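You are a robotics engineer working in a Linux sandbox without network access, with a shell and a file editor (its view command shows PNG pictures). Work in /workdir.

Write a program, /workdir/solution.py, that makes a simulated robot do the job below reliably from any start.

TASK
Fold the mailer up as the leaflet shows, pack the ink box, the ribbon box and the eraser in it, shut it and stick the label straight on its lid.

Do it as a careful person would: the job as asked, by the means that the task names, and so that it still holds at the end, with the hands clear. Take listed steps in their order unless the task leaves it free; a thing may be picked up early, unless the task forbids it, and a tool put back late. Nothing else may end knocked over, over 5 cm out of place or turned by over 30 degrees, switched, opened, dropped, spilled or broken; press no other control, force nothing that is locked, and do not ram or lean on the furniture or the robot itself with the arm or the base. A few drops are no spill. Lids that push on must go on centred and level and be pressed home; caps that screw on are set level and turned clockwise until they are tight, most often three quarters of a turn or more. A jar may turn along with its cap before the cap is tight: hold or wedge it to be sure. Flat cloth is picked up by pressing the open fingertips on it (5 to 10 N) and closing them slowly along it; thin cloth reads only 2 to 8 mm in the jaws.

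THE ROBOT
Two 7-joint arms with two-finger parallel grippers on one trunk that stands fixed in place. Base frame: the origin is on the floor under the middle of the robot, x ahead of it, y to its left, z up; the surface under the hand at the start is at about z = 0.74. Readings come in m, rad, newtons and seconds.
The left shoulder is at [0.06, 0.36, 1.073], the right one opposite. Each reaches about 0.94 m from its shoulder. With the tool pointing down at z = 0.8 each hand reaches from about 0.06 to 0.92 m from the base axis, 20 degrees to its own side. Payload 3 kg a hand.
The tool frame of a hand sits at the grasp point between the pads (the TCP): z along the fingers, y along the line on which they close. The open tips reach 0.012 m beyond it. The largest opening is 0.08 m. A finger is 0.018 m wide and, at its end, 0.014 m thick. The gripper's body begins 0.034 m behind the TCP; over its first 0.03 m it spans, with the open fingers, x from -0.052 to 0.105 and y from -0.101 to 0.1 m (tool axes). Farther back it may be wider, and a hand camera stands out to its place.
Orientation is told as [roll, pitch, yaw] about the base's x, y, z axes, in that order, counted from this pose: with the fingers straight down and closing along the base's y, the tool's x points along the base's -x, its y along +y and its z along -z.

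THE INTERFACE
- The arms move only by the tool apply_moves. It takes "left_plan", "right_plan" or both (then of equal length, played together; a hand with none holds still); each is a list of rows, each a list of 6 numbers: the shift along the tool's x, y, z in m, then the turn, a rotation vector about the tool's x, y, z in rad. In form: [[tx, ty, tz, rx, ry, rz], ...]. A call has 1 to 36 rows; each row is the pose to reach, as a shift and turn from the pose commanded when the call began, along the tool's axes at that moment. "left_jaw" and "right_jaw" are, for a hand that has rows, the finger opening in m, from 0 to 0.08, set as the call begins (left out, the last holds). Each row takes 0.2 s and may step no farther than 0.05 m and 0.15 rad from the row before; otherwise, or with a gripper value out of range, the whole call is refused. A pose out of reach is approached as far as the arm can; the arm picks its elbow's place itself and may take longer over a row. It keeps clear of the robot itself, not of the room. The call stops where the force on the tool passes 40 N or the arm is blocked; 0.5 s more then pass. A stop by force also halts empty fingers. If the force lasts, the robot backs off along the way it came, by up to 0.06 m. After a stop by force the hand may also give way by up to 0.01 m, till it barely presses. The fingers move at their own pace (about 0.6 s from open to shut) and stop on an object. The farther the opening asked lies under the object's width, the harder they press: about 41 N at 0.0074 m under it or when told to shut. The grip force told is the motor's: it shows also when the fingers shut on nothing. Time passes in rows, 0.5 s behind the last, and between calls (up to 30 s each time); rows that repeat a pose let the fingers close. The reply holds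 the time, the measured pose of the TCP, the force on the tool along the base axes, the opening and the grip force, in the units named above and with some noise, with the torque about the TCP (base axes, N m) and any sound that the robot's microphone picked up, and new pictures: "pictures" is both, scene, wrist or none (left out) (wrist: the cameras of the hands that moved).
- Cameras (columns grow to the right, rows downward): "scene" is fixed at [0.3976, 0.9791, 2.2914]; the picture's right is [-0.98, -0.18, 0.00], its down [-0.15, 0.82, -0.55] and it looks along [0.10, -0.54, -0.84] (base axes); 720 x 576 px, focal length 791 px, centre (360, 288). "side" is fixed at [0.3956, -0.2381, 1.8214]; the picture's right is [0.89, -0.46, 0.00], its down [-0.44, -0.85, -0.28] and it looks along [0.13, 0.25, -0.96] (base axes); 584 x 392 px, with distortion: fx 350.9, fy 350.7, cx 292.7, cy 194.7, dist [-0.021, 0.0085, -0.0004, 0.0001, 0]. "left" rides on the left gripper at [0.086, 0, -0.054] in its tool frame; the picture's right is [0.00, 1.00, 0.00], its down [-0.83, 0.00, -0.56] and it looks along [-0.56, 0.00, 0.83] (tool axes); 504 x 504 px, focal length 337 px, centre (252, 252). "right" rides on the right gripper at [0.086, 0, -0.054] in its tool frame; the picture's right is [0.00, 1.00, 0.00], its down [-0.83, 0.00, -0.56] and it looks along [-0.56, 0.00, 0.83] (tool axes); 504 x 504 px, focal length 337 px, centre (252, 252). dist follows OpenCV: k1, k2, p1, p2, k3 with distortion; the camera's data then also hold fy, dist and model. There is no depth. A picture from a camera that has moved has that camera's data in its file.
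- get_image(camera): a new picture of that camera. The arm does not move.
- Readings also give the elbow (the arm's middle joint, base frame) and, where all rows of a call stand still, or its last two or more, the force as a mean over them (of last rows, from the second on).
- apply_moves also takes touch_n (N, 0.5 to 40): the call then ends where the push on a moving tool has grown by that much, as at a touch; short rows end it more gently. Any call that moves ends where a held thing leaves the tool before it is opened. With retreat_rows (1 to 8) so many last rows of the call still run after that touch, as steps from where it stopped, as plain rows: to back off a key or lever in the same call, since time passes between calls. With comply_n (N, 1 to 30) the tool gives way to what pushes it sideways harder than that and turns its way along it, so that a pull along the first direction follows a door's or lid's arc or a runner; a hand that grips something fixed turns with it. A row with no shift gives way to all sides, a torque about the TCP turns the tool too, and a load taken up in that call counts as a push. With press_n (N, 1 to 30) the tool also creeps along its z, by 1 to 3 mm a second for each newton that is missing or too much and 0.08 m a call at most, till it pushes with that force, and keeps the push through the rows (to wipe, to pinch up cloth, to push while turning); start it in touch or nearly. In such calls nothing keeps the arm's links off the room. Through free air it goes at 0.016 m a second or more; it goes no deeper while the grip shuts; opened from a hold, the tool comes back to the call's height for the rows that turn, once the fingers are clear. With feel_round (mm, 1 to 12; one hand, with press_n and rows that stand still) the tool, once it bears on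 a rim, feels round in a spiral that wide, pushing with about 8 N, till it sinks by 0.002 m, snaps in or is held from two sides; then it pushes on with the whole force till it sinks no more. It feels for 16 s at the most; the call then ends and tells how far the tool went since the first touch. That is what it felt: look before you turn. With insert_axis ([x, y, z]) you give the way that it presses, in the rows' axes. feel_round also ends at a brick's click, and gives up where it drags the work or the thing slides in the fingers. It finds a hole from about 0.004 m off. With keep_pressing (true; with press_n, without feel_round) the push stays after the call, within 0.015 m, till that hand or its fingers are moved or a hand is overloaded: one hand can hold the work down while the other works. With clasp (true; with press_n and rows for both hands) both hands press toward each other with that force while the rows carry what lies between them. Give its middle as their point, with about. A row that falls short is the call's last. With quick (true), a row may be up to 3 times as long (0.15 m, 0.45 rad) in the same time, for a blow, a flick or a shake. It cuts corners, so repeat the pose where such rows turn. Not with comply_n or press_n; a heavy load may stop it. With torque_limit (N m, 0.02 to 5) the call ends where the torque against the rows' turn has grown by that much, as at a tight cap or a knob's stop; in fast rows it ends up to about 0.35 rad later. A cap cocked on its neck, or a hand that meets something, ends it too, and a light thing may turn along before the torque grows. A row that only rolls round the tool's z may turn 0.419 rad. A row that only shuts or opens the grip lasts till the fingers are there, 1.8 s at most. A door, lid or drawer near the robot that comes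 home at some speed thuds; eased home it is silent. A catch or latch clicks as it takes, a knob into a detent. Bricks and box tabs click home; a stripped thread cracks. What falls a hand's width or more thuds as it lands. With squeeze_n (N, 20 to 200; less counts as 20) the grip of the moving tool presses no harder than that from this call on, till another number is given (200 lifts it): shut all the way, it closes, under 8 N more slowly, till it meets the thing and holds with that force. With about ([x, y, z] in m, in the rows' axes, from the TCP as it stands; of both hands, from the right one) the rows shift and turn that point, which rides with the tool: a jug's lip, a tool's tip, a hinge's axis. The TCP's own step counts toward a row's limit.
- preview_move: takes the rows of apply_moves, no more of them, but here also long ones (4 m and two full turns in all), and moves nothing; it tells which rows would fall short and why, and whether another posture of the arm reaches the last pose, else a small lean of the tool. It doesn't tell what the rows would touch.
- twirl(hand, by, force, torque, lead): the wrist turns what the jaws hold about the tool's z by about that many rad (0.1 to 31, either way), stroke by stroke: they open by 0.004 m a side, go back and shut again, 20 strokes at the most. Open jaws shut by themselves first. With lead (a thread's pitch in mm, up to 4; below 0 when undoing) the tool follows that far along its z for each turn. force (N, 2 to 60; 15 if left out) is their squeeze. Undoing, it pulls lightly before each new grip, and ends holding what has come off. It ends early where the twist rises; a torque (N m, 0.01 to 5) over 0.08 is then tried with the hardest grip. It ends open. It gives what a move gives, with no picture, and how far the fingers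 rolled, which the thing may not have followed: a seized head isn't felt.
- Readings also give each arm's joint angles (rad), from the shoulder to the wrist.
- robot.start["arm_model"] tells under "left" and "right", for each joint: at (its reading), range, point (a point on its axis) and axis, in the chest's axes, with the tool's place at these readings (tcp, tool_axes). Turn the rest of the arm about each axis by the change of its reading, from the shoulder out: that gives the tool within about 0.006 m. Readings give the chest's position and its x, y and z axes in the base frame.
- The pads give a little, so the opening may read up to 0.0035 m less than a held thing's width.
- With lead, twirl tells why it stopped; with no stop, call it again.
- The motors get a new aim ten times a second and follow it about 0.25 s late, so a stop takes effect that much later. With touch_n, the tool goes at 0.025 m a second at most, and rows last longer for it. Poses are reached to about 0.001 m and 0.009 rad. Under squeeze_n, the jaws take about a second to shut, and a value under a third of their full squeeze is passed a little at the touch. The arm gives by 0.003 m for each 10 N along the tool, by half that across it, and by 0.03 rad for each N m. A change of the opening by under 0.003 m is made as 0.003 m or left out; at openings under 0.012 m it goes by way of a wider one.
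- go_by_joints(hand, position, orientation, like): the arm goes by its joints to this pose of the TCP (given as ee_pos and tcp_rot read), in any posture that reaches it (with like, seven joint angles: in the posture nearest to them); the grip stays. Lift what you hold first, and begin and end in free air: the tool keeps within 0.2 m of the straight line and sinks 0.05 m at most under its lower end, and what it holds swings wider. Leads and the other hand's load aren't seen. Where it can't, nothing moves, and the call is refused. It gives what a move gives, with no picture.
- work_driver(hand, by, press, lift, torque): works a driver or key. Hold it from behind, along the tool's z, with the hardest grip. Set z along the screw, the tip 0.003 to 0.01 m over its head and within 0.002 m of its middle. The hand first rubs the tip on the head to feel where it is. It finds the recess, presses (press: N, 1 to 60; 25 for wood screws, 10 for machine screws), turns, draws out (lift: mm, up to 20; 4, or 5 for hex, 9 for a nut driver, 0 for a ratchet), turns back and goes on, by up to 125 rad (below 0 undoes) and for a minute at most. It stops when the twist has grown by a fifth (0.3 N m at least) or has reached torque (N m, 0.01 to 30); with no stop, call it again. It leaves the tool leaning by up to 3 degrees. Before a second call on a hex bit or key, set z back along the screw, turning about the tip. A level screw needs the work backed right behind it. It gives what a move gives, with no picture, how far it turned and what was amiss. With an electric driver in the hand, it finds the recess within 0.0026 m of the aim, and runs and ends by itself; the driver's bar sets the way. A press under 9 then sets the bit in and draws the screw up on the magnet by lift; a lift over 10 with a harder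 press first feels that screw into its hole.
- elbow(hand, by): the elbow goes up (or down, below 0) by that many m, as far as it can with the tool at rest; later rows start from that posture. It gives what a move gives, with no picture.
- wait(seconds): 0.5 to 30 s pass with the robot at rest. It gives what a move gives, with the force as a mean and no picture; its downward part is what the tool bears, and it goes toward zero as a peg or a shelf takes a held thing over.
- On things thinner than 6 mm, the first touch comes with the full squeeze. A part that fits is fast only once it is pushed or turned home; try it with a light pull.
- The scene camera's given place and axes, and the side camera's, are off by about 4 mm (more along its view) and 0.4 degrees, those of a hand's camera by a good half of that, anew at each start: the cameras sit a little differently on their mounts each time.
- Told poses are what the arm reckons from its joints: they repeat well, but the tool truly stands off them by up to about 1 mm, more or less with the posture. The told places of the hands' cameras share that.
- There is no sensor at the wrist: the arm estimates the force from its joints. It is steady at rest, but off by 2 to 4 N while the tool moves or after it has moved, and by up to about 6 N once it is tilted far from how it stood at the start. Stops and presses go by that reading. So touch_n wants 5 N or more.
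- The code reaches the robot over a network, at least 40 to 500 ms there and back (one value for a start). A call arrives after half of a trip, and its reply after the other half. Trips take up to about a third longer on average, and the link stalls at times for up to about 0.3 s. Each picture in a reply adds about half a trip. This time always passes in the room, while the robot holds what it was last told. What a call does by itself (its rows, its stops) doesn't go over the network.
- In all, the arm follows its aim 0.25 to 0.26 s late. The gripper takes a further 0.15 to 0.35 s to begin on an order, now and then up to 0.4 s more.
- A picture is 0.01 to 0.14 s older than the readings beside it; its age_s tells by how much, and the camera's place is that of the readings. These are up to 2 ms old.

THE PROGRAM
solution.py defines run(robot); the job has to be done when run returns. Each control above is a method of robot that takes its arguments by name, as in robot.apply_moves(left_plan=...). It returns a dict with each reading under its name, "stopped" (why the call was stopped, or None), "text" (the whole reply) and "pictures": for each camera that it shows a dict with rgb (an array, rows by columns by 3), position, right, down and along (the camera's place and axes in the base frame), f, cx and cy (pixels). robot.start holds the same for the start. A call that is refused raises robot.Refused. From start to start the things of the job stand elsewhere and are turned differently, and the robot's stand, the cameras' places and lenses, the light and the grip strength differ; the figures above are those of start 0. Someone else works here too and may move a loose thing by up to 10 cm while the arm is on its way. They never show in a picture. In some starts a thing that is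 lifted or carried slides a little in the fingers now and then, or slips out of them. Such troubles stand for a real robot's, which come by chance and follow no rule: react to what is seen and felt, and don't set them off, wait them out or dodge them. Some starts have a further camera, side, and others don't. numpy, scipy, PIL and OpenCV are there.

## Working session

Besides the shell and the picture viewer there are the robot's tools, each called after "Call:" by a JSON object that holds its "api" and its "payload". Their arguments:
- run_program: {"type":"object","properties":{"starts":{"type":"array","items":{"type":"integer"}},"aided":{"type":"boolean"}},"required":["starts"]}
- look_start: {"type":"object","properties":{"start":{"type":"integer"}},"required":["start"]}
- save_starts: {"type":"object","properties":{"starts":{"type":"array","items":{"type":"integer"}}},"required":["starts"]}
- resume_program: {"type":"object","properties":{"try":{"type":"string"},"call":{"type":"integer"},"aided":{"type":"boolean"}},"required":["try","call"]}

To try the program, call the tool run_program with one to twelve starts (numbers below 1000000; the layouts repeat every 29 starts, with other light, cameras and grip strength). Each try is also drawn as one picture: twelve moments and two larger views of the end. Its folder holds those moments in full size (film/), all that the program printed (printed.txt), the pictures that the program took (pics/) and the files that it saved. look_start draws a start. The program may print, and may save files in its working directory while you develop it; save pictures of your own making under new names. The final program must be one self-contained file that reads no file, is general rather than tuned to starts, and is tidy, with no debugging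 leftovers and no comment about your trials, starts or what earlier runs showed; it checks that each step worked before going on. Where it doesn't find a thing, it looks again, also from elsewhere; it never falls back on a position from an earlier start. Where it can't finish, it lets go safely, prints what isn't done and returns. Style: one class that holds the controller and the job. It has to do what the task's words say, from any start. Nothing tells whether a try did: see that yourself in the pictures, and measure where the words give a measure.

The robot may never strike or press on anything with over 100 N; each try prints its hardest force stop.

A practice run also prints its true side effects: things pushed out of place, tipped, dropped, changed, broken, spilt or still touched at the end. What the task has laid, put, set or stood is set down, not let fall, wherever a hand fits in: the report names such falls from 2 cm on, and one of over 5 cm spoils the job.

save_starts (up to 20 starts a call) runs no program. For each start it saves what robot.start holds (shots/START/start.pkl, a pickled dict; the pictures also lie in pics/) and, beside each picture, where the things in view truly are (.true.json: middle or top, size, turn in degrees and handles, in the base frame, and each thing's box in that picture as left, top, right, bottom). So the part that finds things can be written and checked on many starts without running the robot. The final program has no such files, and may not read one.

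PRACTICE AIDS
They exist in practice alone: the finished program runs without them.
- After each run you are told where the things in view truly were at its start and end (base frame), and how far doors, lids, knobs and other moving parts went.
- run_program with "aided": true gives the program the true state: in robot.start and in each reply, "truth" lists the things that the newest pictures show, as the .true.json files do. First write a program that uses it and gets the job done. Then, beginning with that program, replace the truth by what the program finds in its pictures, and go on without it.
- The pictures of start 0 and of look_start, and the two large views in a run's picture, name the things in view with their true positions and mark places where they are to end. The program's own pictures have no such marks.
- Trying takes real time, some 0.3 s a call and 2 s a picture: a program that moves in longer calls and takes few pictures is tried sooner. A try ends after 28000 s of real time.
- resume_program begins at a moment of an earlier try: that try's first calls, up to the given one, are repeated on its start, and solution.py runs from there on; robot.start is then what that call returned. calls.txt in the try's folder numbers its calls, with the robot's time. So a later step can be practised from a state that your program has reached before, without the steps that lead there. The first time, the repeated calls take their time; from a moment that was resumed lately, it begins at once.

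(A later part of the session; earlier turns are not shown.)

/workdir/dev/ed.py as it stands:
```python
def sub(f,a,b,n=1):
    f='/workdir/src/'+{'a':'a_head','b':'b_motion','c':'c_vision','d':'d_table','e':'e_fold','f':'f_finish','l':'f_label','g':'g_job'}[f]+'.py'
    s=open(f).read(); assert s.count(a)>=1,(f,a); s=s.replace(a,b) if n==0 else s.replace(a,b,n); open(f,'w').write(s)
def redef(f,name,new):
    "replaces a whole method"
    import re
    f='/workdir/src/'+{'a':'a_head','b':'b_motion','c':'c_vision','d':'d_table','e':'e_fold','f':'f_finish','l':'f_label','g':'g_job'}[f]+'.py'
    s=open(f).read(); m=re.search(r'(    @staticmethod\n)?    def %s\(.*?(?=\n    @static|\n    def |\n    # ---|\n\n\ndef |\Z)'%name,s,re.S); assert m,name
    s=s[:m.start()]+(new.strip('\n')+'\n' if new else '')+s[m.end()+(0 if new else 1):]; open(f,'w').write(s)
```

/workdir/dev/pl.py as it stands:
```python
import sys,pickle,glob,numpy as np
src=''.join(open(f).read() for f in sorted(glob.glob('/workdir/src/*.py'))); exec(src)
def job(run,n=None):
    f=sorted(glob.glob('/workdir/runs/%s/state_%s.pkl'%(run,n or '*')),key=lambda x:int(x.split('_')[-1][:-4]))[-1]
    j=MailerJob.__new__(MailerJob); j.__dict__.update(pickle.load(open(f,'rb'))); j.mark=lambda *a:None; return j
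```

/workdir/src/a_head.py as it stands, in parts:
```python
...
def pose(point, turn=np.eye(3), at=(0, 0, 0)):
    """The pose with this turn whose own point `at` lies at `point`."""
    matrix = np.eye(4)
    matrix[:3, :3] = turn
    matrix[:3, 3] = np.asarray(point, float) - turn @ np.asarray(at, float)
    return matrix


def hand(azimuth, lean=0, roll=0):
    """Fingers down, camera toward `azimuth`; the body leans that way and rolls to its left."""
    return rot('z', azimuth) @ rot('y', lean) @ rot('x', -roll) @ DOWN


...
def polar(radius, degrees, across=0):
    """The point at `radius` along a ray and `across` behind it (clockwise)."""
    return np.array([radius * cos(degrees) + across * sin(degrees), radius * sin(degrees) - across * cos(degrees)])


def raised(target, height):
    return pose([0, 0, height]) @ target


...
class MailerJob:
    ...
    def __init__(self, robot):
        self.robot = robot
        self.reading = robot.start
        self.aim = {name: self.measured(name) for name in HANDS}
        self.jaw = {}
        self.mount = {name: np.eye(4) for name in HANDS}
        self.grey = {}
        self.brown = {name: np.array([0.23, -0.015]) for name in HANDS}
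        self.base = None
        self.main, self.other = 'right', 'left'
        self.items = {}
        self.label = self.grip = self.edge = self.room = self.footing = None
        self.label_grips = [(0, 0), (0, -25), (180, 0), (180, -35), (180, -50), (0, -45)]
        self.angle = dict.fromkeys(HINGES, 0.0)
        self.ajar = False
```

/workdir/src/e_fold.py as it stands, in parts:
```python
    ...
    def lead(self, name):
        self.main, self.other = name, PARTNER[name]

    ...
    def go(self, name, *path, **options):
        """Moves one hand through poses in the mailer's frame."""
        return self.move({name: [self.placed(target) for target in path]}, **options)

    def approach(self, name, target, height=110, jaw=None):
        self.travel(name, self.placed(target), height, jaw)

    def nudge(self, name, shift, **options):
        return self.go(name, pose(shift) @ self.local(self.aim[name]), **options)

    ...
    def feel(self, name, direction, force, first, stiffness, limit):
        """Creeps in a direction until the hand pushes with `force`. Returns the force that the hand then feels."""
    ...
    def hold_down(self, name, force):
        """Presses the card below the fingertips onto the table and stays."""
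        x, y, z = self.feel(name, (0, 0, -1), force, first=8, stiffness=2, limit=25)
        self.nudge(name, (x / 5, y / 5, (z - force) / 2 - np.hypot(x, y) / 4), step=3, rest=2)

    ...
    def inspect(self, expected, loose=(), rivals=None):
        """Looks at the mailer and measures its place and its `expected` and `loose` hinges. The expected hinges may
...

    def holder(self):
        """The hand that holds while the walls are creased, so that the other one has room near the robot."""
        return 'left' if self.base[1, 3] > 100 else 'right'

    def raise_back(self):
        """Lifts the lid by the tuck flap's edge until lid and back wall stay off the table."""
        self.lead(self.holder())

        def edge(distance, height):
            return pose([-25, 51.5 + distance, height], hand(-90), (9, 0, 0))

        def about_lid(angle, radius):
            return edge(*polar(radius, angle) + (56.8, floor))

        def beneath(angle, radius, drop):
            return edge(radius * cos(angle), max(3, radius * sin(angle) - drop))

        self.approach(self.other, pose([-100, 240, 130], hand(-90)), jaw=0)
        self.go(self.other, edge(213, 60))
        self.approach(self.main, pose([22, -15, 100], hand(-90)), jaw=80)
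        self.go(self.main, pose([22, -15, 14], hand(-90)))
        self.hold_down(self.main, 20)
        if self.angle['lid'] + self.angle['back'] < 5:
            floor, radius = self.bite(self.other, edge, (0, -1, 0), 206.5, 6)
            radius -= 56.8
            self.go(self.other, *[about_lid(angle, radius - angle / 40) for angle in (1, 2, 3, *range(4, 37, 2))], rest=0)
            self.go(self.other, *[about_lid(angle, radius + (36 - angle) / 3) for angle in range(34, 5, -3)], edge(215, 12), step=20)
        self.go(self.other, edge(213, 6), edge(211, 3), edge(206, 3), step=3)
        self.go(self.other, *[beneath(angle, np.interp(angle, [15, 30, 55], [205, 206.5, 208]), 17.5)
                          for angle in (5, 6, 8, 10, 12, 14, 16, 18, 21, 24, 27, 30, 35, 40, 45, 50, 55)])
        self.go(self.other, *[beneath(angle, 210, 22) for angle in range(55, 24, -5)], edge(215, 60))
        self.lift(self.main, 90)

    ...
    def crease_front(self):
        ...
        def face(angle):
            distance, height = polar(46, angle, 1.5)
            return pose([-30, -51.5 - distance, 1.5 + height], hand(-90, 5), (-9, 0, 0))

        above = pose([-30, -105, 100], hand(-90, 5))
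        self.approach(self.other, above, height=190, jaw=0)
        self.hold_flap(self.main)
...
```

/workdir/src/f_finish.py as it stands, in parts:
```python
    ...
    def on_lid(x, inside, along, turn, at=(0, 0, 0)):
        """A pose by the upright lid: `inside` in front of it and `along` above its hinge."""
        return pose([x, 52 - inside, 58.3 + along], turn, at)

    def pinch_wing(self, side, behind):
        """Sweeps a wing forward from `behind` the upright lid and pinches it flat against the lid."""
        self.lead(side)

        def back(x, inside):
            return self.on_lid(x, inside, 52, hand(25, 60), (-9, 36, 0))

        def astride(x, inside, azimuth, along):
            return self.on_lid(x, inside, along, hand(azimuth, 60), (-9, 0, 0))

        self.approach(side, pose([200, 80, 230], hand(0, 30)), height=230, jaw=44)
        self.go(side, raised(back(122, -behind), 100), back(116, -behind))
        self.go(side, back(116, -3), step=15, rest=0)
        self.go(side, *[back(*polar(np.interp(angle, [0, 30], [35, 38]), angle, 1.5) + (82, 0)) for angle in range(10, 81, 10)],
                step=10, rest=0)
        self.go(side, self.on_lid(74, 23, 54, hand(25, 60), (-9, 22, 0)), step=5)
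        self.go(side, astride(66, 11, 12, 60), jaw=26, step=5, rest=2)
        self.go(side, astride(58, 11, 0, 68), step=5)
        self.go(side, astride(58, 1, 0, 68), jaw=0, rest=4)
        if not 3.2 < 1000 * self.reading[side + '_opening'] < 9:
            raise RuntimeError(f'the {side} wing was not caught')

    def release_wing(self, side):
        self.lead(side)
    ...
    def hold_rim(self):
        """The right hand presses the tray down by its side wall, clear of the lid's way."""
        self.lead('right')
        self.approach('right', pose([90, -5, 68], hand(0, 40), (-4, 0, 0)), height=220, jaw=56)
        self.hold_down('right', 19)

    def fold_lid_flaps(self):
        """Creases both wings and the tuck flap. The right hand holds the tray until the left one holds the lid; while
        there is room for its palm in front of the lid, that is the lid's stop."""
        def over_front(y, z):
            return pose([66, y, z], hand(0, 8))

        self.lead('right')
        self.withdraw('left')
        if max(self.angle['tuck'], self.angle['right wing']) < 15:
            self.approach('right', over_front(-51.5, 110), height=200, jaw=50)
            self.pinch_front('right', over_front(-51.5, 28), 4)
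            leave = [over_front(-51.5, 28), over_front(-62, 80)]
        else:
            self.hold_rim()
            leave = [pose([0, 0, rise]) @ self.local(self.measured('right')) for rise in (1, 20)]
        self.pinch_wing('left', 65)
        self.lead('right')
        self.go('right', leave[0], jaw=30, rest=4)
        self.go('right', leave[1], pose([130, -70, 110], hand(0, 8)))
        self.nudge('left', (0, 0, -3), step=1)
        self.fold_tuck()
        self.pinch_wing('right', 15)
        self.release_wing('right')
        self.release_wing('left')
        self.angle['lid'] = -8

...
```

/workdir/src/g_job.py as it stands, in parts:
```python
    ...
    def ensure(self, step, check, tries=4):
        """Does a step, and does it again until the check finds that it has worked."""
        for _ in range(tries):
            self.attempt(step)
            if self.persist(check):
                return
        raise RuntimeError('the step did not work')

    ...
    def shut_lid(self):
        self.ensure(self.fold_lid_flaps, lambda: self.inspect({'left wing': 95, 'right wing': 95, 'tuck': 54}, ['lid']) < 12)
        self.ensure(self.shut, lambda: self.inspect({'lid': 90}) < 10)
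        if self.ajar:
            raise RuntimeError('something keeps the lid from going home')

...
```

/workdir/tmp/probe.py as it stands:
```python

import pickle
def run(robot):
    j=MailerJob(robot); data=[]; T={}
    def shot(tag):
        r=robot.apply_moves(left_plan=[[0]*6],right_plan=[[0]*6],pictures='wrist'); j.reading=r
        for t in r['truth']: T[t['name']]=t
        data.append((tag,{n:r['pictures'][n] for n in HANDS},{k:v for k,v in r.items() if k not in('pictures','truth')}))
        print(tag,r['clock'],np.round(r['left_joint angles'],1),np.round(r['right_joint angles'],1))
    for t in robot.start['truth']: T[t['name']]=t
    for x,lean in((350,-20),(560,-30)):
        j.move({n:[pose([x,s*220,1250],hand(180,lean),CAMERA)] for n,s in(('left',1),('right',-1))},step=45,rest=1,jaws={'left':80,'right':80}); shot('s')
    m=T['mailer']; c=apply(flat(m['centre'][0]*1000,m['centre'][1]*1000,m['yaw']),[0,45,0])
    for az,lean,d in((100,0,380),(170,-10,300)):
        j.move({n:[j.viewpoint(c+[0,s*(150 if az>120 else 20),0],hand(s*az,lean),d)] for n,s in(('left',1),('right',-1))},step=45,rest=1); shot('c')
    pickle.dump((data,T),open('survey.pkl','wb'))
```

```bash
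cd /workdir; sed -n '160,235p' runs/115_start34/log.txt | sed -E 's/dev\.//; s/ [LR][bf]e=-?[0-9]+//g' | cut -c1-170; grep -n "base\|work place\|place" runs/115_start34/marks.txt | head -5 | cut -c1-200; python3 - <<'E'
import sys; sys.path.insert(0,'dev')
from pl import job
import glob,re
for r in ['115_start34','115_start55','115_start32','115_start35','115_start72','115_start33','115_start37','115_start41','115_start44','115_start46','115_start29','115_start39']:
    ns=sorted(int(re.findall(r'state_(\d+)',f)[0]) for f in glob.glob(f'runs/{r}/state_*.pkl'))
    n=[k for k in ns if k>100][0]
    j=job(r,n)
    import numpy as np
    print(r,n,j.base[:2,3].round(),np.degrees(np.arctan2(j.base[1,0],j.base[0,0])).round())
E
```

```text
[159] 313s fold_back.lift L(-178.9,-0.8,7.7) F(1,0,-0) o69.6 q0.1,1.4,0.2 M(1,-2,2 y-1 t0) front=64 lid=16 tuck=2
[160] 315s lift.settle L(-178.8,0.1,94.3) F(0,-1,-0) o69.6 q-0.0,0.6,0.3 M(1,-2,2 y-1 t0) front=64 lid=16 tuck=2
[161] 319s travel.glide R(145.0,39.6,244.9) F(-3,-1,-1) o79.5 q0.2,-0.0,0.9 M(1,-2,2 y-1 t0) front=64 lid=16 tuck=2
[162] 321s travel.glide R(144.9,39.4,244.5) F(-2,-1,-1) o79.5 q0.2,-0.0,0.9 M(1,-2,2 y-1 t0) front=64 lid=16 tuck=2
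[163] 322s travel.glide L(-145.0,39.9,246.5) F(-0,-1,-1) o79.5 q0.2,0.1,0.9 M(1,-2,2 y-1 t0) lid=16 tuck=2
[164] 323s travel.glide L(-144.4,40.2,246.5) F(-1,-2,1) o79.5 q0.2,0.1,0.9 M(1,-2,2 y-1 t0) lid=16 tuck=2
[165] 324s watch.look L(-144.4,40.2,246.5) F(-1,-2,1) o79.5 q0.2,0.1,0.9 R(144.9,39.4,244.8) F(-2,-1,-1) o79.5 q0.2,-0.0,0.9 M(1,-2,2 y-1 t0) lid=16 tuck=2
[166] 328s travel.glide R(134.3,-106.7,190.4) F(-1,1,0) o0.0 q0.5,0.0,0.6 M(0,-1,2 y-0 t0) front=64 lid=16 tuck=2
[167] 329s travel.straighten R(134.2,-105.7,189.3) F(-1,1,-1) o0.0 q0.2,-0.1,0.6 M(0,-1,2 y-0 t0) front=64 lid=16 tuck=2
[168] 331s travel.glide R(29.8,-105.0,100.7) F(-2,1,-2) o0.0 q0.3,-0.3,0.5 M(0,-1,2 y-0 t0) back=54 front=64 lid=16 tuck=2
[169] 333s travel.glide L(-249.5,-0.6,109.6) F(0,-1,0) o69.6 q0.0,0.1,0.4 M(0,-1,2 y-0 t0) front=64
[170] 336s travel.glide L(-178.0,-0.6,10.1) F(-0,-1,1) o69.6 q0.3,0.5,-0.0 M(0,-1,2 y-0 t0) back=54 front=64
[171] 337s feel.nudge L(-177.8,-0.7,8.1) F(0,-1,1) o69.6 q0.3,0.5,-0.0 M(0,-1,2 y-0 t0) back=54 front=64 STOP stopped in row 3 (left hand): the arm was blocked (arm near 
[172] 338s feel.nudge L(-177.8,-0.7,8.2) F(0,-1,1) o69.6 q0.3,0.5,-0.0 M(0,-1,2 y-0 t0) back=54 front=64 STOP stopped in row 2 (left hand): the arm was blocked (arm near 
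[173] 339s recover.let_go L(-177.8,-0.7,8.2) F(0,-1,1) o79.5 q0.3,0.5,-0.0 M(0,-1,2 y-0 t0) back=54 front=64
[174] 341s let_go.glide L(-178.4,-0.6,78.0) F(-1,-1,-2) o79.5 q0.1,0.3,0.2 M(0,-1,2 y-0 t0) front=64
[175] 343s recover.let_go R(29.8,-104.7,100.6) F(-1,0,0) o20.0 q0.3,-0.3,0.5 M(0,-1,2 y-0 t0) front=64
[176] 344s let_go.glide R(30.2,-104.3,141.3) F(-2,1,-0) o20.0 q0.3,-0.3,0.6 M(0,-1,2 y-0 t0) back=54 front=64 | right hand out of reach, approached as far as the arm can:
[177] 346s travel.glide R(30.1,-104.2,141.2) F(-2,1,-0) o79.9 q0.3,-0.3,0.6 M(0,-1,2 y-0 t0) back=54 front=64 | right hand out of reach, approached as far as the arm can:
[178] 350s travel.straighten R(530.7,151.5,340.1) F(-3,0,-2) o79.9 q-0.1,-0.0,1.1 M(0,-1,2 y-0 t0) back=54 front=64 lid=16 tuck=2
[179] 354s travel.glide R(143.4,39.8,247.0) F(-3,0,-0) o79.9 q0.5,0.0,0.9 M(0,-1,2 y-0 t0) back=54 front=64 tuck=2
[180] 355s travel.glide R(143.7,40.0,247.0) F(-3,0,-0) o79.9 q0.5,0.0,0.9 M(0,-1,2 y-0 t0) back=54 front=64 tuck=2
[181] 356s travel.glide L(-143.9,40.1,246.2) F(-0,-1,-0) o79.5 q0.1,0.1,0.9 M(0,-1,2 y-0 t0) lid=16 tuck=2
[182] 358s travel.glide L(-144.1,39.6,246.1) F(0,-0,-0) o79.5 q0.1,0.1,0.9 M(0,-1,2 y-0 t0) lid=16 tuck=2
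[183] 358s watch.look L(-144.1,39.6,246.1) F(0,-0,-0) o79.5 q0.1,0.1,0.9 R(144.0,40.4,246.9) F(-3,0,-2) o79.9 q0.5,0.0,0.9 M(0,-1,2 y-0 t0) lid=16 tuck=2
[184] 362s travel.glide R(135.7,-104.9,189.6) F(-2,2,-2) o0.0 q0.8,0.1,0.6 M(0,-1,2 y-0 t0) front=64 lid=16 tuck=2
[185] 363s travel.straighten R(134.7,-106.0,190.0) F(-2,2,-3) o0.0 q0.2,-0.1,0.6 M(0,-1,2 y-0 t0) front=64 lid=16 tuck=2
[186] 366s travel.glide R(30.4,-104.7,99.1) F(-3,0,-2) o0.0 q0.3,-0.3,0.5 M(0,-1,2 y-0 t0) back=54 front=64 lid=16 tuck=2
[187] 368s travel.glide L(-248.8,-0.2,110.6) F(-0,-1,1) o69.6 q-0.1,0.1,0.4 M(0,-1,2 y-0 t0) front=64
[188] 369s travel.straighten L(-248.5,0.4,110.5) F(-1,-1,-0) o69.6 q0.0,0.2,0.4 M(0,-1,2 y-0 t0) front=64
[189] 372s travel.glide L(-177.9,-0.6,9.3) F(0,-0,1) o69.6 q0.0,1.1,0.0 M(0,-1,2 y-0 t0) back=54 front=64
[190] 374s feel.nudge L(-177.6,-0.1,3.6) F(1,-2,9) o69.6 q0.1,1.2,0.0 M(0,-1,1 y-0 t0) back=54 front=64
[191] 377s feel.nudge L(-177.7,-0.1,3.1) F(2,1,37) o69.6 q0.1,1.2,0.0 M(0,-1,2 y-0 t0) back=54 front=64
[192] 378s hold_down.nudge L(-177.6,-0.1,3.6) F(1,-2,7) o69.6 q0.1,1.2,0.0 M(0,-1,2 y-0 t0) back=54 front=64
[193] 383s attempt.crease_front R(30.1,-41.7,43.5) F(-2,-1,-1) o0.0 q0.2,-0.4,0.4 M(-4,19,1 y6 t0) back=54 front=87 MOVED mailer [20.  4. -1.] 6
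[194] 385s attempt.crease_front R(29.9,-25.5,31.8) F(-2,-0,-0) o0.0 q0.2,-0.4,0.4 M(-7,34,1 y10 t0) back=55 front=88 MOVED mailer [15.  3.  0.] 4
[195] 387s attempt.crease_front R(30.1,-21.7,27.1) F(-3,0,-2) o0.0 q0.2,-0.4,0.4 M(-7,38,2 y12 t0) back=55 front=87
[196] 388s attempt.crease_front R(30.1,-19.4,22.5) F(-4,-0,-2) o0.0 q0.2,-0.4,0.4 M(-8,40,1 y12 t0) back=55 front=87
[197] 392s attempt.crease_front R(30.5,-104.7,100.6) F(-1,1,-2) o0.0 q0.3,-0.3,0.5 M(-8,39,1 y12 t0) back=55 front=64
[198] 393s crease_front.lift L(-177.3,0.7,6.9) F(-0,-0,1) o69.6 q0.1,1.1,0.0 M(-8,39,2 y12 t0) back=55 front=64 lid=16
[199] 395s lift.settle L(-177.7,0.4,93.9) F(1,-1,0) o69.6 q-0.4,-0.0,0.3 M(-8,39,2 y12 t0) back=55 front=64 lid=16
[200] 396s travel.glide R(29.7,-104.7,172.0) F(-2,1,-3) o79.5 q0.3,-0.2,0.6 M(-8,39,2 y12 t0) back=55 front=64 lid=16 | right hand out of reach, approached as far as the 
[201] 401s travel.straighten R(529.9,151.5,339.7) F(-1,2,-2) o79.5 q-0.0,-0.0,1.1 M(-8,39,2 y12 t0) back=55 front=64 lid=16 tuck=1
[202] 404s travel.glide R(145.2,38.6,245.4) F(-1,-0,-0) o79.5 q0.5,0.0,0.9 M(-8,39,2 y12 t0) back=55 front=64 lid=16
[203] 405s travel.glide R(145.3,38.5,245.3) F(-1,-1,-1) o79.5 q0.5,0.0,0.9 M(-8,39,2 y12 t0) back=55 front=64 lid=16
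[204] 407s travel.glide L(-144.1,39.6,246.7) F(-0,-2,-2) o79.5 q-0.2,-0.1,0.9 M(-8,39,2 y12 t0) lid=16 tuck=1
[205] 408s travel.straighten L(-144.6,40.1,246.4) F(0,-1,1) o79.5 q0.1,0.1,0.9 M(-8,39,2 y12 t0) lid=16 tuck=1
[206] 409s travel.glide L(-144.4,39.9,246.5) F(1,-1,1) o79.5 q0.1,0.1,0.9 M(-8,39,2 y12 t0) lid=16 tuck=1
[207] 410s watch.look L(-144.4,39.9,246.5) F(1,-1,1) o79.5 q0.1,0.1,0.9 R(145.4,38.4,245.4) F(-2,-1,-1) o79.5 q0.5,0.0,0.9 M(-8,39,2 y12 t0) lid=16 tuck=1
[208] 413s travel.glide R(120.6,-123.4,189.5) F(-4,2,-2) o0.0 q0.6,0.0,0.6 M(-0,0,2 y-0 t0) front=64 lid=16 tuck=1
[209] 415s travel.straighten R(119.9,-124.2,189.9) F(-2,2,-3) o0.0 q0.2,-0.1,0.6 M(-0,0,2 y-0 t0) front=64 lid=16 tuck=1
[210] 417s travel.glide R(30.6,-105.3,99.6) F(-1,3,-2) o0.0 q0.2,-0.3,0.5 M(-0,0,2 y-0 t0) back=55 front=64 lid=16 tuck=1
[211] 419s travel.glide L(-229.9,11.3,109.3) F(1,-2,-0) o69.6 q-0.1,0.1,0.3 M(-0,0,2 y-0 t0) front=64
[212] 420s travel.straighten L(-230.7,11.4,110.1) F(0,-1,0) o69.6 q0.1,0.2,0.4 M(-0,0,2 y-0 t0) front=64
[213] 423s travel.glide L(-177.8,-0.7,9.7) F(-0,-1,1) o69.6 q0.2,0.8,-0.0 M(-0,0,2 y-0 t0) back=55 front=64
[214] 425s feel.nudge L(-178.0,-0.7,3.6) F(2,-2,7) o69.6 q0.3,0.8,-0.1 M(-0,0,2 y-0 t0) back=55 front=64
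[215] 427s feel.nudge L(-177.9,-0.7,3.1) F(1,-5,31) o69.6 q0.3,0.8,-0.1 M(-0,0,2 y-0 t0) back=55 front=64
[216] 429s hold_down.nudge L(-178.0,-0.7,3.3) F(1,-1,18) o69.6 q0.3,0.8,-0.1 M(-0,0,2 y-0 t0) back=55 front=64
[217] 433s attempt.crease_front R(30.4,-68.8,46.3) F(-0,-2,-2) o0.0 q0.2,-0.4,0.4 M(-0,0,2 y-0 t0) back=55 front=81 | right hand out of reach, approached as far as the ar
[218] 435s recover.let_go L(-178.2,-1.0,3.7) F(0,-1,2) o79.5 q0.3,0.8,-0.1 M(-2,12,2 y3 t0) back=55 front=69
[219] 437s let_go.glide L(-177.5,-1.0,67.8) F(0,-0,-1) o79.5 q-0.2,0.3,0.2 M(-1,14,1 y3 t0) back=55 front=66
[220] 439s recover.let_go R(30.1,-68.6,46.3) F(-1,-1,-2) o20.0 q0.2,-0.4,0.4 M(-2,15,2 y3 t0) back=55 front=66
[221] 441s let_go.glide R(30.5,-68.4,115.7) F(-2,0,-3) o20.0 q0.2,-0.3,0.5 M(-2,15,1 y3 t0) back=56 front=64
[222] 442s travel.glide R(30.3,-68.4,132.2) F(-1,0,-4) o79.5 q0.3,-0.3,0.6 M(-2,15,1 y3 t0) front=64 lid=16 | right hand out of reach, approached as far as the arm can: r
[223] 446s travel.straighten R(550.0,-0.4,340.0) F(-3,1,-2) o79.5 q0.0,0.0,1.1 M(-2,15,1 y3 t0) back=56 front=64 lid=16 tuck=1
[224] 450s travel.glide R(143.9,38.9,247.3) F(-2,2,-2) o79.5 q0.5,-0.1,0.9 M(-2,15,1 y3 t0) back=56 front=64 tuck=1
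[225] 451s travel.glide R(144.3,39.0,247.1) F(-2,2,-2) o79.5 q0.5,-0.1,0.9 M(-2,15,1 y3 t0) back=56 front=64 tuck=1
[226] 453s travel.glide L(-145.3,40.6,246.3) F(-0,-2,-0) o79.5 q-0.1,-0.0,0.9 M(-2,15,1 y3 t0) lid=16 tuck=1
[227] 454s travel.straighten L(-144.3,39.7,246.5) F(-1,-1,0) o79.5 q0.1,0.1,0.9 M(-2,15,1 y3 t0) lid=16 tuck=1
[228] 455s travel.glide L(-144.4,39.7,246.5) F(-0,-0,1) o79.5 q0.1,0.1,0.9 M(-2,15,1 y3 t0) lid=16 tuck=1
[229] 456s watch.look L(-144.4,39.7,246.5) F(-0,-0,1) o79.5 q0.1,0.1,0.9 R(144.1,39.2,247.1) F(-2,1,-2) o79.5 q0.5,-0.1,0.9 M(-2,15,1 y3 t0) lid=16 tuck=1
[230] 459s travel.glide R(107.2,-126.0,190.4) F(-1,0,-2) o0.0 q0.6,-0.1,0.6 M(0,-0,1 y-0 t0) front=64 lid=16 tuck=1
[231] 460s travel.straighten R(106.2,-126.4,190.2) F(0,2,-1) o0.0 q0.3,-0.1,0.6 M(0,-0,1 y-0 t0) front=64 lid=16 tuck=1
[232] 463s travel.glide R(30.8,-104.8,99.0) F(-2,1,-0) o0.0 q0.3,-0.3,0.5 M(0,-0,1 y-0 t0) back=56 front=64 lid=16 tuck=1
[233] 464s travel.glide L(-228.0,15.1,110.0) F(-1,-2,1) o69.6 q-0.1,0.1,0.3 M(0,-0,1 y-0 t0) front=64
[234] 465s travel.straighten L(-227.2,13.2,110.3) F(-0,-0,1) o69.6 q0.1,0.2,0.4 M(0,-0,1 y-0 t0) front=64
115_start34 122 [376. 150.] -89.0
115_start55 149 [412. 170.] -89.0
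115_start32 120 [539. 149.] -89.0
115_start35 155 [477. 175.] -89.0
115_start72 147 [446. 136.] -89.0
115_start33 113 [388. -53.] -10.0
115_start37 106 [448.  89.] -90.0
115_start41 147 [468.  90.] -89.0
115_start44 125 [488.  19.] -91.0
115_start46 113 [464.  52.] -91.0
115_start29 111 [480.  44.] -90.0
115_start39 125 [476.  79.] -89.0
```

```bash
cd /workdir; cat src/d_table.py
```

```text
    # ---------------------------------------------------------------- the table

    @staticmethod
    def cells(points):
        """The map's column and row at these points."""
        return (np.asarray(points)[..., 1::-1] - GRID[0, 0, 1::-1]) / CELL

    def lookup(self, chart, points):
        column, row = np.moveaxis(np.round(self.cells(points)).astype(int), -1, 0)
        return chart[row.clip(0, chart.shape[0] - 1), column.clip(0, chart.shape[1] - 1)]

    @staticmethod
    def distances(mask):
        """The distance of each cell from the mask, negative inside it."""
        mask = np.uint8(mask)
        return CELL * (cv2.distanceTransform(1 - mask, cv2.DIST_L2, 5) - cv2.distanceTransform(mask, cv2.DIST_L2, 5))

    def footprint(self, places):
        """The cells that the flat blank covers in any of these frames."""
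        mask = np.zeros(GRID.shape[:2], np.uint8)
        for place in places:
            for name in PANELS:
                self.paint(mask, self.cells(self.panel_corners({name: place}, name, 0)))
        return mask

    def item_outline(self, item):
        length, width, _ = ITEMS[item]
        return apply(self.items[item], corners(np.linspace(-length, length, 5) / 2, np.linspace(-width, width, 3) / 2, [0]))

    def overview(self, shift=0):
        """Views of the whole table from above."""
        views = []
        for x, y, lean in ((400, 280, -28), (540, 150, -20)):
            for name in self.in_turn(shift):
                self.travel(name, pose([x, shift - y * SIGN[name], 1250], hand(180, lean), CAMERA), jaw=80)
            views += self.look()
        return views

    def find_blank(self, views):
        """Locates the flat blank anywhere on the table."""
        pixels = [self.project(view, GRID) for view in views]
        seen = sum(self.sample(view['clear'], at) for view, at in zip(views, pixels))
        card = sum(self.sample((2 * view['card'] - 1) * view['clear'], at) for view, at in zip(views, pixels))
        card = (card / np.maximum(seen, 1)).astype(np.float32)
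        best, middle = -np.inf, 56
        for yaw in range(0, 360, 4):
            template = self.footprint([flat(*GRID[middle, middle, :2], yaw)])[:2 * middle + 1, :2 * middle + 1]
            score = cv2.filter2D(card, -1, template / template.sum(), borderType=cv2.BORDER_CONSTANT)
            if score.max() > best:
                best, self.base = score.max(), flat(*GRID.reshape(-1, 3)[score.argmax(), :2], yaw)
        if best < 0.5:
            return False
        for name in HANDS:
            own = [view for view in views if view['hand'] == name]
            frames = self.panel_frames(self.base, self.angle)
            tints = np.concatenate([view['tint'][cv2.erode(self.silhouette(view, frames) & view['clear'],
                                                           np.ones((15, 15), np.uint8)) > 0] for view in own])
            if len(tints) > 500:
                self.brown[name] = np.median(tints, axis=0)
            for view in own:
                view['card'] = self.cardness(view)
        self.fit(views, windows=(12, 12, 8, 8))
        return True

    def chart(self, views):
        """Maps the table's near edge, the distance from things that must not be touched, and the distance
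        from where the table is not free."""
        bare = np.zeros(GRID.shape[:2], np.uint8)
        for view in views:
            neutral = np.linalg.norm(cv2.blur(view['tint'], (5, 5)), axis=2) < 0.04
            light = view['light'] / np.median(view['light'][neutral & (view['clear'] > 0)])
            even = cv2.morphologyEx(np.log(light), cv2.MORPH_GRADIENT, np.ones((3, 3), np.uint8)) < 0.12
            mask = np.uint8(neutral & even & (light > 0.5) & (light < 1.4)) & view['clear']
            _, labels, stats, _ = cv2.connectedComponentsWithStats(cv2.erode(mask, np.ones((5, 5), np.uint8)), connectivity=4)
            mask = np.uint8((stats[:, cv2.CC_STAT_AREA] > 2500)[labels] & (labels > 0))
            bare |= self.sample(cv2.dilate(mask, np.ones((7, 7), np.uint8)), self.project(view, GRID))
        loose = self.footprint([self.base])
        for item in self.items:
            self.paint(loose, self.cells(self.item_outline(item)))
        free = bare | cv2.dilate(loose, np.ones((7, 7), np.uint8))
        share = free[:, abs(GRID[0, :, 1]) < 450].mean(1) - 0.65
        first = np.cumsum(share[GRID[:, 0, 0] < 550][::-1])[::-1].argmax()
        self.edge = GRID[first, 0, 0]
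        free[:first + 2] = 1
        blocked = cv2.morphologyEx(1 - free, cv2.MORPH_OPEN, np.ones((4, 4), np.uint8))
        _, regions = cv2.connectedComponents(1 - blocked, connectivity=4)
        blocked = regions != self.lookup(regions, self.base[:3, 3])
        blocked[GRID[..., 0] < 150] = True
        self.room = self.distances(blocked)
        self.footing = self.distances(blocked | (GRID[..., 0] < self.edge))

    def survey(self):
        """Finds the flat blank, the items and the free table; looks from elsewhere if one is missing."""
        for shift in (0, 90, -90):
            views = self.overview(shift)
            found = {item: self.find_item(views, item) for item in ITEMS}
            if self.find_blank(views) and all(place is not None for place in found.values()):
                self.items, self.label = found, self.spot_label(views)
                return self.chart(views)
        raise RuntimeError('the blank and the three items were not all found')

    def rim(self, places):
        """Points along the flat blank's edge for each of the places (x, y, yaw)."""
        contour = max(cv2.findContours(self.footprint([flat(500, 0, 0)]), cv2.RETR_EXTERNAL, cv2.CHAIN_APPROX_NONE)[0],
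                      key=len)[::3, 0]
        return self.spread(GRID[contour[:, 1], contour[:, 0], :2] - (500, 0), places)

    @staticmethod
    def spread(points, places):
        """The mailer's points (x, y) in the world for each of the places (x, y, yaw)."""
        x, y, yaw = np.moveaxis(np.asarray(places, float)[..., None], -2, 0)
        u, v = np.transpose(points)
        return np.stack([x + u * cos(yaw) - v * sin(yaw), y + u * sin(yaw) + v * cos(yaw)], -1)

    def work_place(self):
        """Where to fold: lid away from the robot, the hands' sweep clear, the front wall on the table."""
        places = corners(np.arange(330, 600, 5), np.arange(-40, 180, 5), [-90])
        zone = np.array(WORK_ZONE + [(-x, y) for x, y in WORK_ZONE[::-1]])
        zone = np.linspace(zone, np.roll(zone, 1, 0), 12).reshape(-1, 2)
        zone = np.r_[zone, 0.8 * zone, 0.6 * zone]
        clearance = self.lookup(self.room, self.spread(zone, places)).min(1)
        cost = (np.maximum(15 - clearance, 0) / 2) ** 2 + (np.maximum(self.edge + 140 - places[:, 0], 0) / 3) ** 2
        cost += (((places[:, :2] - (470, 20)) / (25, 40)) ** 2).sum(1)
        return places[cost.argmin()].astype(float)

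    def route(self, goal):
        """Places that take the blank to the goal: slide, turn about its middle, slide."""
        middle = [(0, 45)]
        start = np.array([*self.base[:2, 3], heading(self.base)])
        ends = self.spread(middle, [start, goal])[:, 0]
        pivots = np.r_[ends, corners(np.arange(self.edge + 90, 720, 20), np.arange(-160, 280, 20))]
        short = wrap(goal[2] - start[2])
        best, lowest = None, np.inf
        for turn in (short, short - 360 * np.sign(short)):
            steps = np.linspace(0, 1, 2 + int(abs(turn) / 5))
            yaws = start[2] + turn * np.r_[np.zeros(12), steps, np.ones(12)]
            centres = np.concatenate([np.linspace(ends[0], pivots, 12, endpoint=False), [pivots] * len(steps),
                                      np.linspace(pivots, ends[1], 13)[1:]]).swapaxes(0, 1)
            routes = np.dstack([centres - self.spread(middle, np.c_[0 * yaws, 0 * yaws, yaws])[:, 0],
                                np.broadcast_to(yaws, centres.shape[:2])])
            clearance = self.lookup(self.room, self.rim(routes)).min(2)
            cost = (np.maximum(25 - clearance, 0) ** 2).sum(1) + 2 * abs(turn)
            cost += np.linalg.norm(np.diff(centres, axis=1), axis=2).sum(1)
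            if cost.min() < lowest:
                best, lowest = routes[cost.argmin()], cost.min()
        moving = np.r_[True, abs(np.diff(best, axis=0)).max(1) > 1e-6]
        return best[moving]

    def swept(self, route):
        """The distance from all that the blank and the fingers will pass over, and from where the lid will bar the arm."""
        mask = self.footprint([flat(*place) for place in route])
        for zone in (LOW_ZONE, BEHIND_LID):
            self.paint(mask, self.cells(self.spread(zone + [(-x, y) for x, y in zone], route[-1])))
        return self.distances(mask)

    def comfort(self, name, target):
        """How far (mm or degrees) a pose with the fingers about down is from the limits of reach and of the wrist."""
        offset = (apply(target, (0, 0, -WRIST)) - SHOULDER[name])[:2]
        twist = self.twist(name, target) + SIGN[name] * np.degrees(np.arctan2(offset[1], offset[0]))
        return min(795 - np.linalg.norm(offset), self.wrist_room(name, raised(target, 25)), 290 - twist, twist)

    def clearance(self, target):
        """How far the hand's outline is from things that must not be touched; the tray is one, once it stands."""
        outline = apply(target, HAND_OUTLINE)
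        beyond = abs(apply(np.linalg.inv(self.base), outline)[:, :2] - (0, 35)) - (115, 90)
        return min(self.lookup(self.room, outline).min(), beyond.max(1).min() if self.angle['back'] > 45 else np.inf)

    def pins(self, route):
        """Fingertip poses in two opposite corners between ear and side flap, and how many places of the route
        they can take the blank through."""
        frames = [flat(*place) for place in route]
        options = []
        for across, along in ((1, 1), (1, -1), (-1, 1), (-1, -1)):
            choices = {}
            for name in HANDS:
                corner = SIGN[name] * np.array([across, along, 0])
                choices[name] = []
                for azimuth, lean in corners((0, 90, 180, 270), (0, 20)):
                    half = np.array([14, 9, 0] if azimuth % 180 else [9, 14, 0])
                    pin = pose(corner * (137, 53.5, 0) + (0, 0, 1.9), rot('y', -corner[0] * lean)) @ pose(corner * half, hand(azimuth))
                    path = [frame @ pin for frame in frames]
                    margins = [min(self.clearance(target), self.comfort(name, target),
                                   -SIGN[name] * (target[1, 3] - frame[1, 3]) - 20) for target, frame in zip(path, frames)]
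                    margins = np.minimum.accumulate(margins)
                    jumps = abs(np.diff([self.twist(name, target) for target in path], prepend=self.twist(name, path[0])))
                    margins[np.cumsum(jumps > 90) > 0] = -1
                    choices[name].append((margins, lean, pin, corner))
            for left in choices['left']:
                for right in choices['right']:
                    count = int((np.minimum(left[0], right[0]) > 0).sum())
                    ease = min(left[0][max(count - 1, 0)], 40) + min(right[0][max(count - 1, 0)], 40)
                    strain = sum(abs(self.twist(name, frames[count // 2] @ pin) - 150) / 200 + lean
                                 for name, (_, lean, pin, _) in zip(HANDS, (left, right)))
                    options.append((count + ease / 10 - strain, count, {'left': left[2:], 'right': right[2:]}))
        return max((option for option in options if option[1] > 1), key=lambda option: option[0], default=(0, 0, None))[1:]

    def slide_blank(self, route):
        """Cages the blank between two shut fingertips and takes it along the route as far as the arms allow."""
        count, pins = self.pins(route)
        if not count:
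            raise RuntimeError('no room to take hold of the blank')
        outside = {name: pose(corner * 9) @ pin for name, (pin, corner) in pins.items()}
        for name in HANDS:
            self.travel(name, self.base @ raised(outside[name], 90), jaw=0)
        expected = self.base
        if self.fit(self.look(), calibrate=True) < 0.5 or np.linalg.norm((self.base - expected)[:2, 3]) > 15:
            return
        self.settle({name: self.base @ raised(outside[name], 6) for name in HANDS})
        self.move({name: [self.base @ outside[name]] for name in HANDS}, step=1)
        self.move({name: [self.base @ pin] for name, (pin, _) in pins.items()}, step=4)
        frames = [flat(*place) for place in route[1:count]]
        self.move({name: [frame @ pin for frame in frames] for name, (pin, _) in pins.items()}, step=12, turn=3, rest=2)
        self.move({name: [frames[-1] @ outside[name], frames[-1] @ raised(outside[name], 10)] for name in HANDS}, step=6)

    # ---------------------------------------------------------------- the items

    def grip_pose(self, name, item, place, lengthwise=False):
        """The roomiest way to take the item, were it in this place: its margin, the pose and the opening that it will read."""
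        length, width, _ = ITEMS[item]
        others = [self.item_outline(other) for other in self.items if other != item]
        options = []
        for azimuth in (0, 180, 90, 270)[:4 if lengthwise and length < 70 else 2]:
            span = length if azimuth % 180 else width
            for shift in (0, 12)[:1 if azimuth % 180 else 2]:
                target = place @ pose([0, 0, 6], hand(azimuth), (-shift, 0, 0))
                fingers = apply(target, corners((-9, 9), np.array([-1, 1]) * (min(span + 22, 80) / 2 + 14), [0]))
                gap = min(np.linalg.norm((fingers[:, None] - other)[..., :2], axis=2).min() for other in others)
                margin = min(self.clearance(target), self.comfort(name, target), gap - 8, 20)
                options.append((margin - shift / 3 - 6 * (span == length) - abs(self.twist(name, target) - 150) / 60,
                                margin, target, span))
        return max(options, key=lambda option: option[0])[1:]

    def drag(self, name, item):
        """Draws an item that can't be gripped where it lies to where it can, with the shut fingertips on its top."""
        place, options = self.items[item], []
        others = np.array([self.items[other][:3, 3] for other in self.items if other != item])
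        for bearing, distance, azimuth, lean in corners(range(0, 360, 30), (50, 80, 110, 140), (90, 180, 270), (20, 30)):
            way = np.array([cos(bearing), sin(bearing), 0])
            turn = rot('z', bearing) @ rot('y', lean) @ hand(azimuth - bearing)
            top = pose(place[:3, 3] - 11 * way + (0, 0, ITEMS[item][2] + 4), turn)
            there = pose(distance * way)
            margin = min(self.grip_pose(name, item, there @ place)[0], self.lookup(self.footing, (there @ place)[:3, 3]) - 45,
                         *(min(self.comfort(name, end), self.lookup(self.room, apply(end, HAND_OUTLINE)).min())
                           for end in (top, there @ top)),
                         np.linalg.norm(others - place[:3, 3] - (distance + 40) * way, axis=1).min() - 90)
            low = min(apply(top, HAND_OUTLINE)[:, 2].min() - TABLE - 20, 0)
            options.append((margin + low - (distance + abs(azimuth - 180) + lean) / 10, top, there))
        _, top, there = max(options, key=lambda option: option[0])
        self.travel(name, raised(top, 12), height=210, jaw=0)
        self.lead('right')
        self.feel(name, (0, 0, -1), 7, first=11, stiffness=2.5, limit=25)
        self.move({name: [there @ self.aim[name]]}, step=6, rest=2)
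        self.lift(name, 70)
        self.items[item] = there @ place

    def pick(self, name, item, lengthwise=False):
        """Takes the item from the table. Returns the hand's pose in the item's frame, or None if it wasn't caught."""
        for _ in range(4):
            if self.grip_pose(name, item, self.items[item], lengthwise)[0] < 3:
                self.drag(name, item)
            _, target, _ = self.grip_pose(name, item, self.items[item], lengthwise)
            self.travel(name, raised(target, 85), height=210 if self.angle['back'] > 45 else 110, jaw=80)
            expected, found = self.items[item], self.find_item(self.look([name]), item)
            if found is None:
                return None
            self.items[item] = found
            if np.linalg.norm((found - expected)[:2, 3]) < 20:
                break
        _, target, span = self.grip_pose(name, item, self.items[item], lengthwise)
        if abs(wrap(heading(target) - heading(self.aim[name]))) > 20:
            self.travel(name, raised(target, 85))
        self.settle({name: raised(target, 25)}, jaw=min(span + 22, 80))
        if self.move({name: [target]}, step=5, touch_n=7) and self.aim[name][2, 3] > TABLE + 12:
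            return None
        self.move({name: [target]}, rest=5, jaw=0)
        return np.linalg.inv(self.items[item]) @ target if self.holds(name, span) else None

    def holds(self, name, span):
        return abs(1000 * self.reading[name + '_opening'] - span) < 7

    def let_go(self, name, play=12):
        """Opens the jaws a little and lifts the hand off."""
        self.move({name: [self.aim[name]]}, rest=4, jaw=min(round(1000 * self.reading[name + '_opening']) + play, 80))
        self.glide(name, [raised(self.aim[name], 70)], step=20)

    def park(self, item, swept):
        """Sets an item down where nothing will pass."""
        name = self.packer(item)
        self.withdraw(PARTNER[name])
        grip = self.pick(name, item, lengthwise=True)
        if grip is not None:
            here = self.aim[name]
            spots = GRID[::2, ::2].reshape(-1, 3)
            radius = np.linalg.norm(spots[:, :2] - SHOULDER[name][:2], axis=1)
            cost = np.linalg.norm(spots[:, :2] - here[:2, 3], axis=1) + 2 * np.maximum(abs(radius - 500) - 130, 0)
            cost += 40 * np.maximum(60 - self.lookup(swept, spots), 0) + 40 * np.maximum(65 - self.lookup(self.footing, spots), 0)
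            for other in self.items.keys() - {item}:
                cost += 40 * np.maximum(105 - np.linalg.norm(spots[:, :2] - self.items[other][:2, 3], axis=1), 0)
            outline = apply(here, HAND_OUTLINE) - here[:3, 3]
            cost += 20 * np.maximum(20 - self.lookup(self.room, spots[:, None] + outline).min(1), 0)
            ways = np.linspace(here[:3, 3], spots, 10)[1:, :, None]
            blocked = self.lookup(self.room, ways + outline).min((0, 2)) < 0
            best = (cost + 150 * blocked).argmin()
            there = pose([*spots[best, :2], here[2, 3]], here[:3, :3])
            lift = 90 if blocked[best] else 26
            self.glide(name, [raised(here, lift), raised(there, lift), raised(there, 8)], step=20)
            self.move({name: [raised(there, 0.5)]}, step=3, touch_n=6)
            self.items[item] = there @ np.linalg.inv(grip)
        self.let_go(name)

    def make_room(self):
        """Clears the items away and brings the blank to the place for folding."""
        goal = None
        for _ in range(10):
            self.persist(self.survey)
            wanted = self.work_place()
            if goal is None or abs(wanted - goal).max() > 30:
                goal = wanted
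            arrived = abs(self.base[:2, 3] - goal[:2]).max() < 10 and abs(wrap(heading(self.base) - goal[2])) < 3
            route = self.route(goal)
            swept = self.swept(route)
            crowding = [item for item in ITEMS if self.lookup(swept, self.item_outline(item)).min() < (0 if arrived else 12)]
            if arrived and not crowding:
                return
            for item in crowding:
                self.attempt(lambda: self.park(item, swept))
            if not crowding:
                self.attempt(lambda: self.slide_blank(route))
        raise RuntimeError('the blank could not be brought to a clear place')
```

```bash
cd /workdir/dev; cat > /tmp/e.py <<'E'
from ed import *
import re
s=open('../src/e_fold.py').read()
a=s.index('    def holder(self):'); b=s.index('    def raise_back(self):')
s=s[:a]+s[b:]
s=s.replace('self.lead(self.holder())',"self.lead('right')")
open('../src/e_fold.py','w').write(s)
sub('e',"""            return pose([-30, -51.5 - distance, 1.5 + height], hand(-90, 5), (-9, 0, 0))

        above = pose([-30, -105, 100], hand(-90, 5))
""","""            return pose([-30, -51.5 - distance, 1.5 + height], hand(-90, np.interp(angle, [45, 125], [-10, 5])), (-9, 0, 0))

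        above = pose([-30, -105, 100], hand(-90, -10))
""")
sub('f',"""        def back(x, inside):
            return self.on_lid(x, inside, 52, hand(25, 60), (-9, 36, 0))
""","""        def back(x, inside, azimuth=25):
            return self.on_lid(x, inside, 52, hand(azimuth, 60), (-9, 36, 0))
""")
sub('f',"""        self.go(side, raised(back(122, -behind), 100), back(116, -behind))
        self.go(side, back(116, -3), step=15, rest=0)
        self.go(side, *[back(*polar(np.interp(angle, [0, 30], [35, 38]), angle, 1.5) + (82, 0)) for angle in range(10, 81, 10)],
                step=10, rest=0)
""","""        self.go(side, raised(back(125, -behind), 100), back(121, -behind))
        self.go(side, back(121, -3), step=15, rest=0)
        self.go(side, *[back(*polar(40 - angle / 25, angle, 1.5) + (82, 0), np.interp(angle, [20, 80], [25, 0]))
                        for angle in range(10, 91, 10)], step=10, rest=0)
""")
sub('f',"""            raise RuntimeError(f'the {side} wing was not caught')
""","""            raise RuntimeError(f'the {side} wing was not caught')
        self.creased.add(side)
""")
sub('f',"""        if max(self.angle['tuck'], self.angle['right wing']) < 15:
""","""        if self.angle['tuck'] < 15:
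""")
sub('f',"""            self.hold_rim()
            leave =""","""            self.approach('right', pose([89, -38, 70], hand(-90, 15)), height=220, jaw=0)
            self.hold_down('right', 19)
            leave =""")
sub('f',"""        self.nudge('left', (0, 0, -3), step=1)
""","""        self.feel('left', (0, 0, -1), 11, first=4, stiffness=3, limit=14)
""")
sub('a',"""        self.ajar = False
""","""        self.creased = set()
        self.ajar = False
""")
sub('g',"""        self.ensure(self.fold_lid_flaps, lambda: self.inspect({'left wing': 95, 'right wing': 95, 'tuck': 54}, ['lid']) < 12)
""","""        flaps = {'left wing': 95, 'right wing': 95, 'tuck': 54}
        self.ensure(self.fold_lid_flaps, lambda: self.inspect(flaps, ['lid']) < 12 and len(self.creased) == 2)
""")
E
PYTHONPATH=. python3 /tmp/e.py; cat probe.py | head -80; cat dry.py | head -50
```

```text
ALL=['prepare()','raise_walls()','turn_ears_in()','roll_sides()','pack_items()','shut_lid()','stick_label()']
def dropper(j):
    where={'ink box':-58,'ribbon box':48,'eraser':38}; c=j.carry; done=set(); pk=j.pack; cur=[None]
    def pack(i): cur[0]=i; pk(i)
    def carry(name,way):
        i=cur[0]
        if i in done: return c(name,way)
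        done.add(i); p=way[2].copy(); p[0,3]=where[i]; c(name,[*way[:2],p]); j.go(name,p,jaw=ITEMS[i][1]+8,rest=4); j.go(name,p,jaw=0,rest=4); j.go(name,*way[2:])
    j.pack=pack; j.carry=carry
def crease(j): j.ensure(j.crease_front, lambda: j.inspect({'front': 86}, ['back','lid','tuck','left front ear','right front ear']) < 7)

def reachtest(j):
    j.withdraw('left'); j.withdraw('right')
    for (x,y) in ((239,-312),(230,-360),(220,-420)):
      b=np.degrees(np.arctan2(y+360,x-60)); o=''
      for lean in (25,30,35):
        for az in (0,-45,-90,-135,180,135):
            turn=rot('z',b)@rot('y',lean)@hand(az); top=pose([x-11*cos(b),y-11*sin(b),TABLE+21],turn); w=np.array([cos(b),sin(b),0])
            tw=(j.twist('right',j.aim['right'])+j.twist('right',top))/2
            path=[pose([480,-380,1000],hand(-tw)),pose(150*w+(0,0,150))@top,pose(40*w+(0,0,40))@top,top,pose(100*w)@top]
            t=j.robot.preview_move(right_plan=j.rows('right',path))['text']; m=re.search(r'row \d+: [^;]*',t)
            print(x,y,lean,az,'tw%.0f'%j.twist('right',top),m.group(0)[:90] if 'short by' in t else 'ok')
    for (x,y) in ((239,-312),(230,-360)):
        for az in (71,161,251):
            top=pose([x,y,TABLE+6],hand(az)); path=[pose([450,0,950],hand(az)),raised(top,85),top]
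            t=j.robot.preview_move(left_plan=j.rows('left',path))['text']; m=re.search(r'row \d+: [^;]*',t)
            print('left',x,y,az,m.group(0)[:90] if 'short by' in t else 'ok')
# offline dry run: least wrist room per step and hand for given work places
from pl import *
import traceback,collections
class Dry(MailerJob):
    def __init__(s,x,y,yaw=-90):
        s.base=flat(x,y,yaw); s.aim={n:pose([480,-380*SIGN[n],1040],hand(180)) for n in HANDS}; s.jaw={}; s.angle=dict.fromkeys(HINGES,0.); s.lead('right')
        s.reading={'text':'click',**{n+'_opening':0.004 for n in HANDS},**{n+'_wrist_force':[0,0,0] for n in HANDS}}; s.rec=collections.OrderedDict(); s.items={}
    def mark(s,*a): pass
    def measured(s,n): return s.aim[n]
    def holds(s,*a): return True
    def look(s,*a): return []
    def overlap(s,*a): return 0
    def note(s,n,P,tag=''):
        fr=[f.name for f in traceback.extract_stack() if f.filename=='<string>' and f.name not in('go','move','nudge','approach','travel','glide','settle','feel','hold_down','<module>','lift','bite','palm','let_go')]
        k=(fr[-1] if fr else '?')+tag+' '+n[0].upper(); s.rec[k]=min(s.rec.get(k,999),min(s.wrist_room(n,p) for p in P))
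    def move(s,paths,step=30,turn=7,**k):
        for n,P in s.subdivide(paths,step,turn).items():
            if P: s.note(n,P); s.aim[n]=P[-1]
        return False
    def travel(s,n,t,*a,**k): s.note(n,[t]); s.aim[n]=t
    def feel(s,n,d,f,first,**k): s.nudge(n,first*np.array(d)); return np.array([0,0,f])
    def all(s):
        s.fold_front(); s.angle['front']=66; s.fold_back(); s.angle['back']=60; s.crease_front(); s.angle['front']=85
        for n in HANDS: s.fold_ears(n)
        b=s.base
        for n in('right','left'): s.fold_side(n); s.base=b
        s.fold_lid_flaps(); s.shut(); return s.rec
if __name__=='__main__':
    P=[(355,80),(365,150),(365,30),(372,0),(415,170),(365,-40),(400,100),(440,135)]
    R=[Dry(*p).all() for p in P]; print(' '*20,*['%8s'%('%d,%d'%p) for p in P])
    for k in dict.fromkeys(k for r in R for k in r):
        if min(r.get(k,999) for r in R)<12: print('%-20s'%k,*['%8.0f'%r.get(k,999) for r in R])
```

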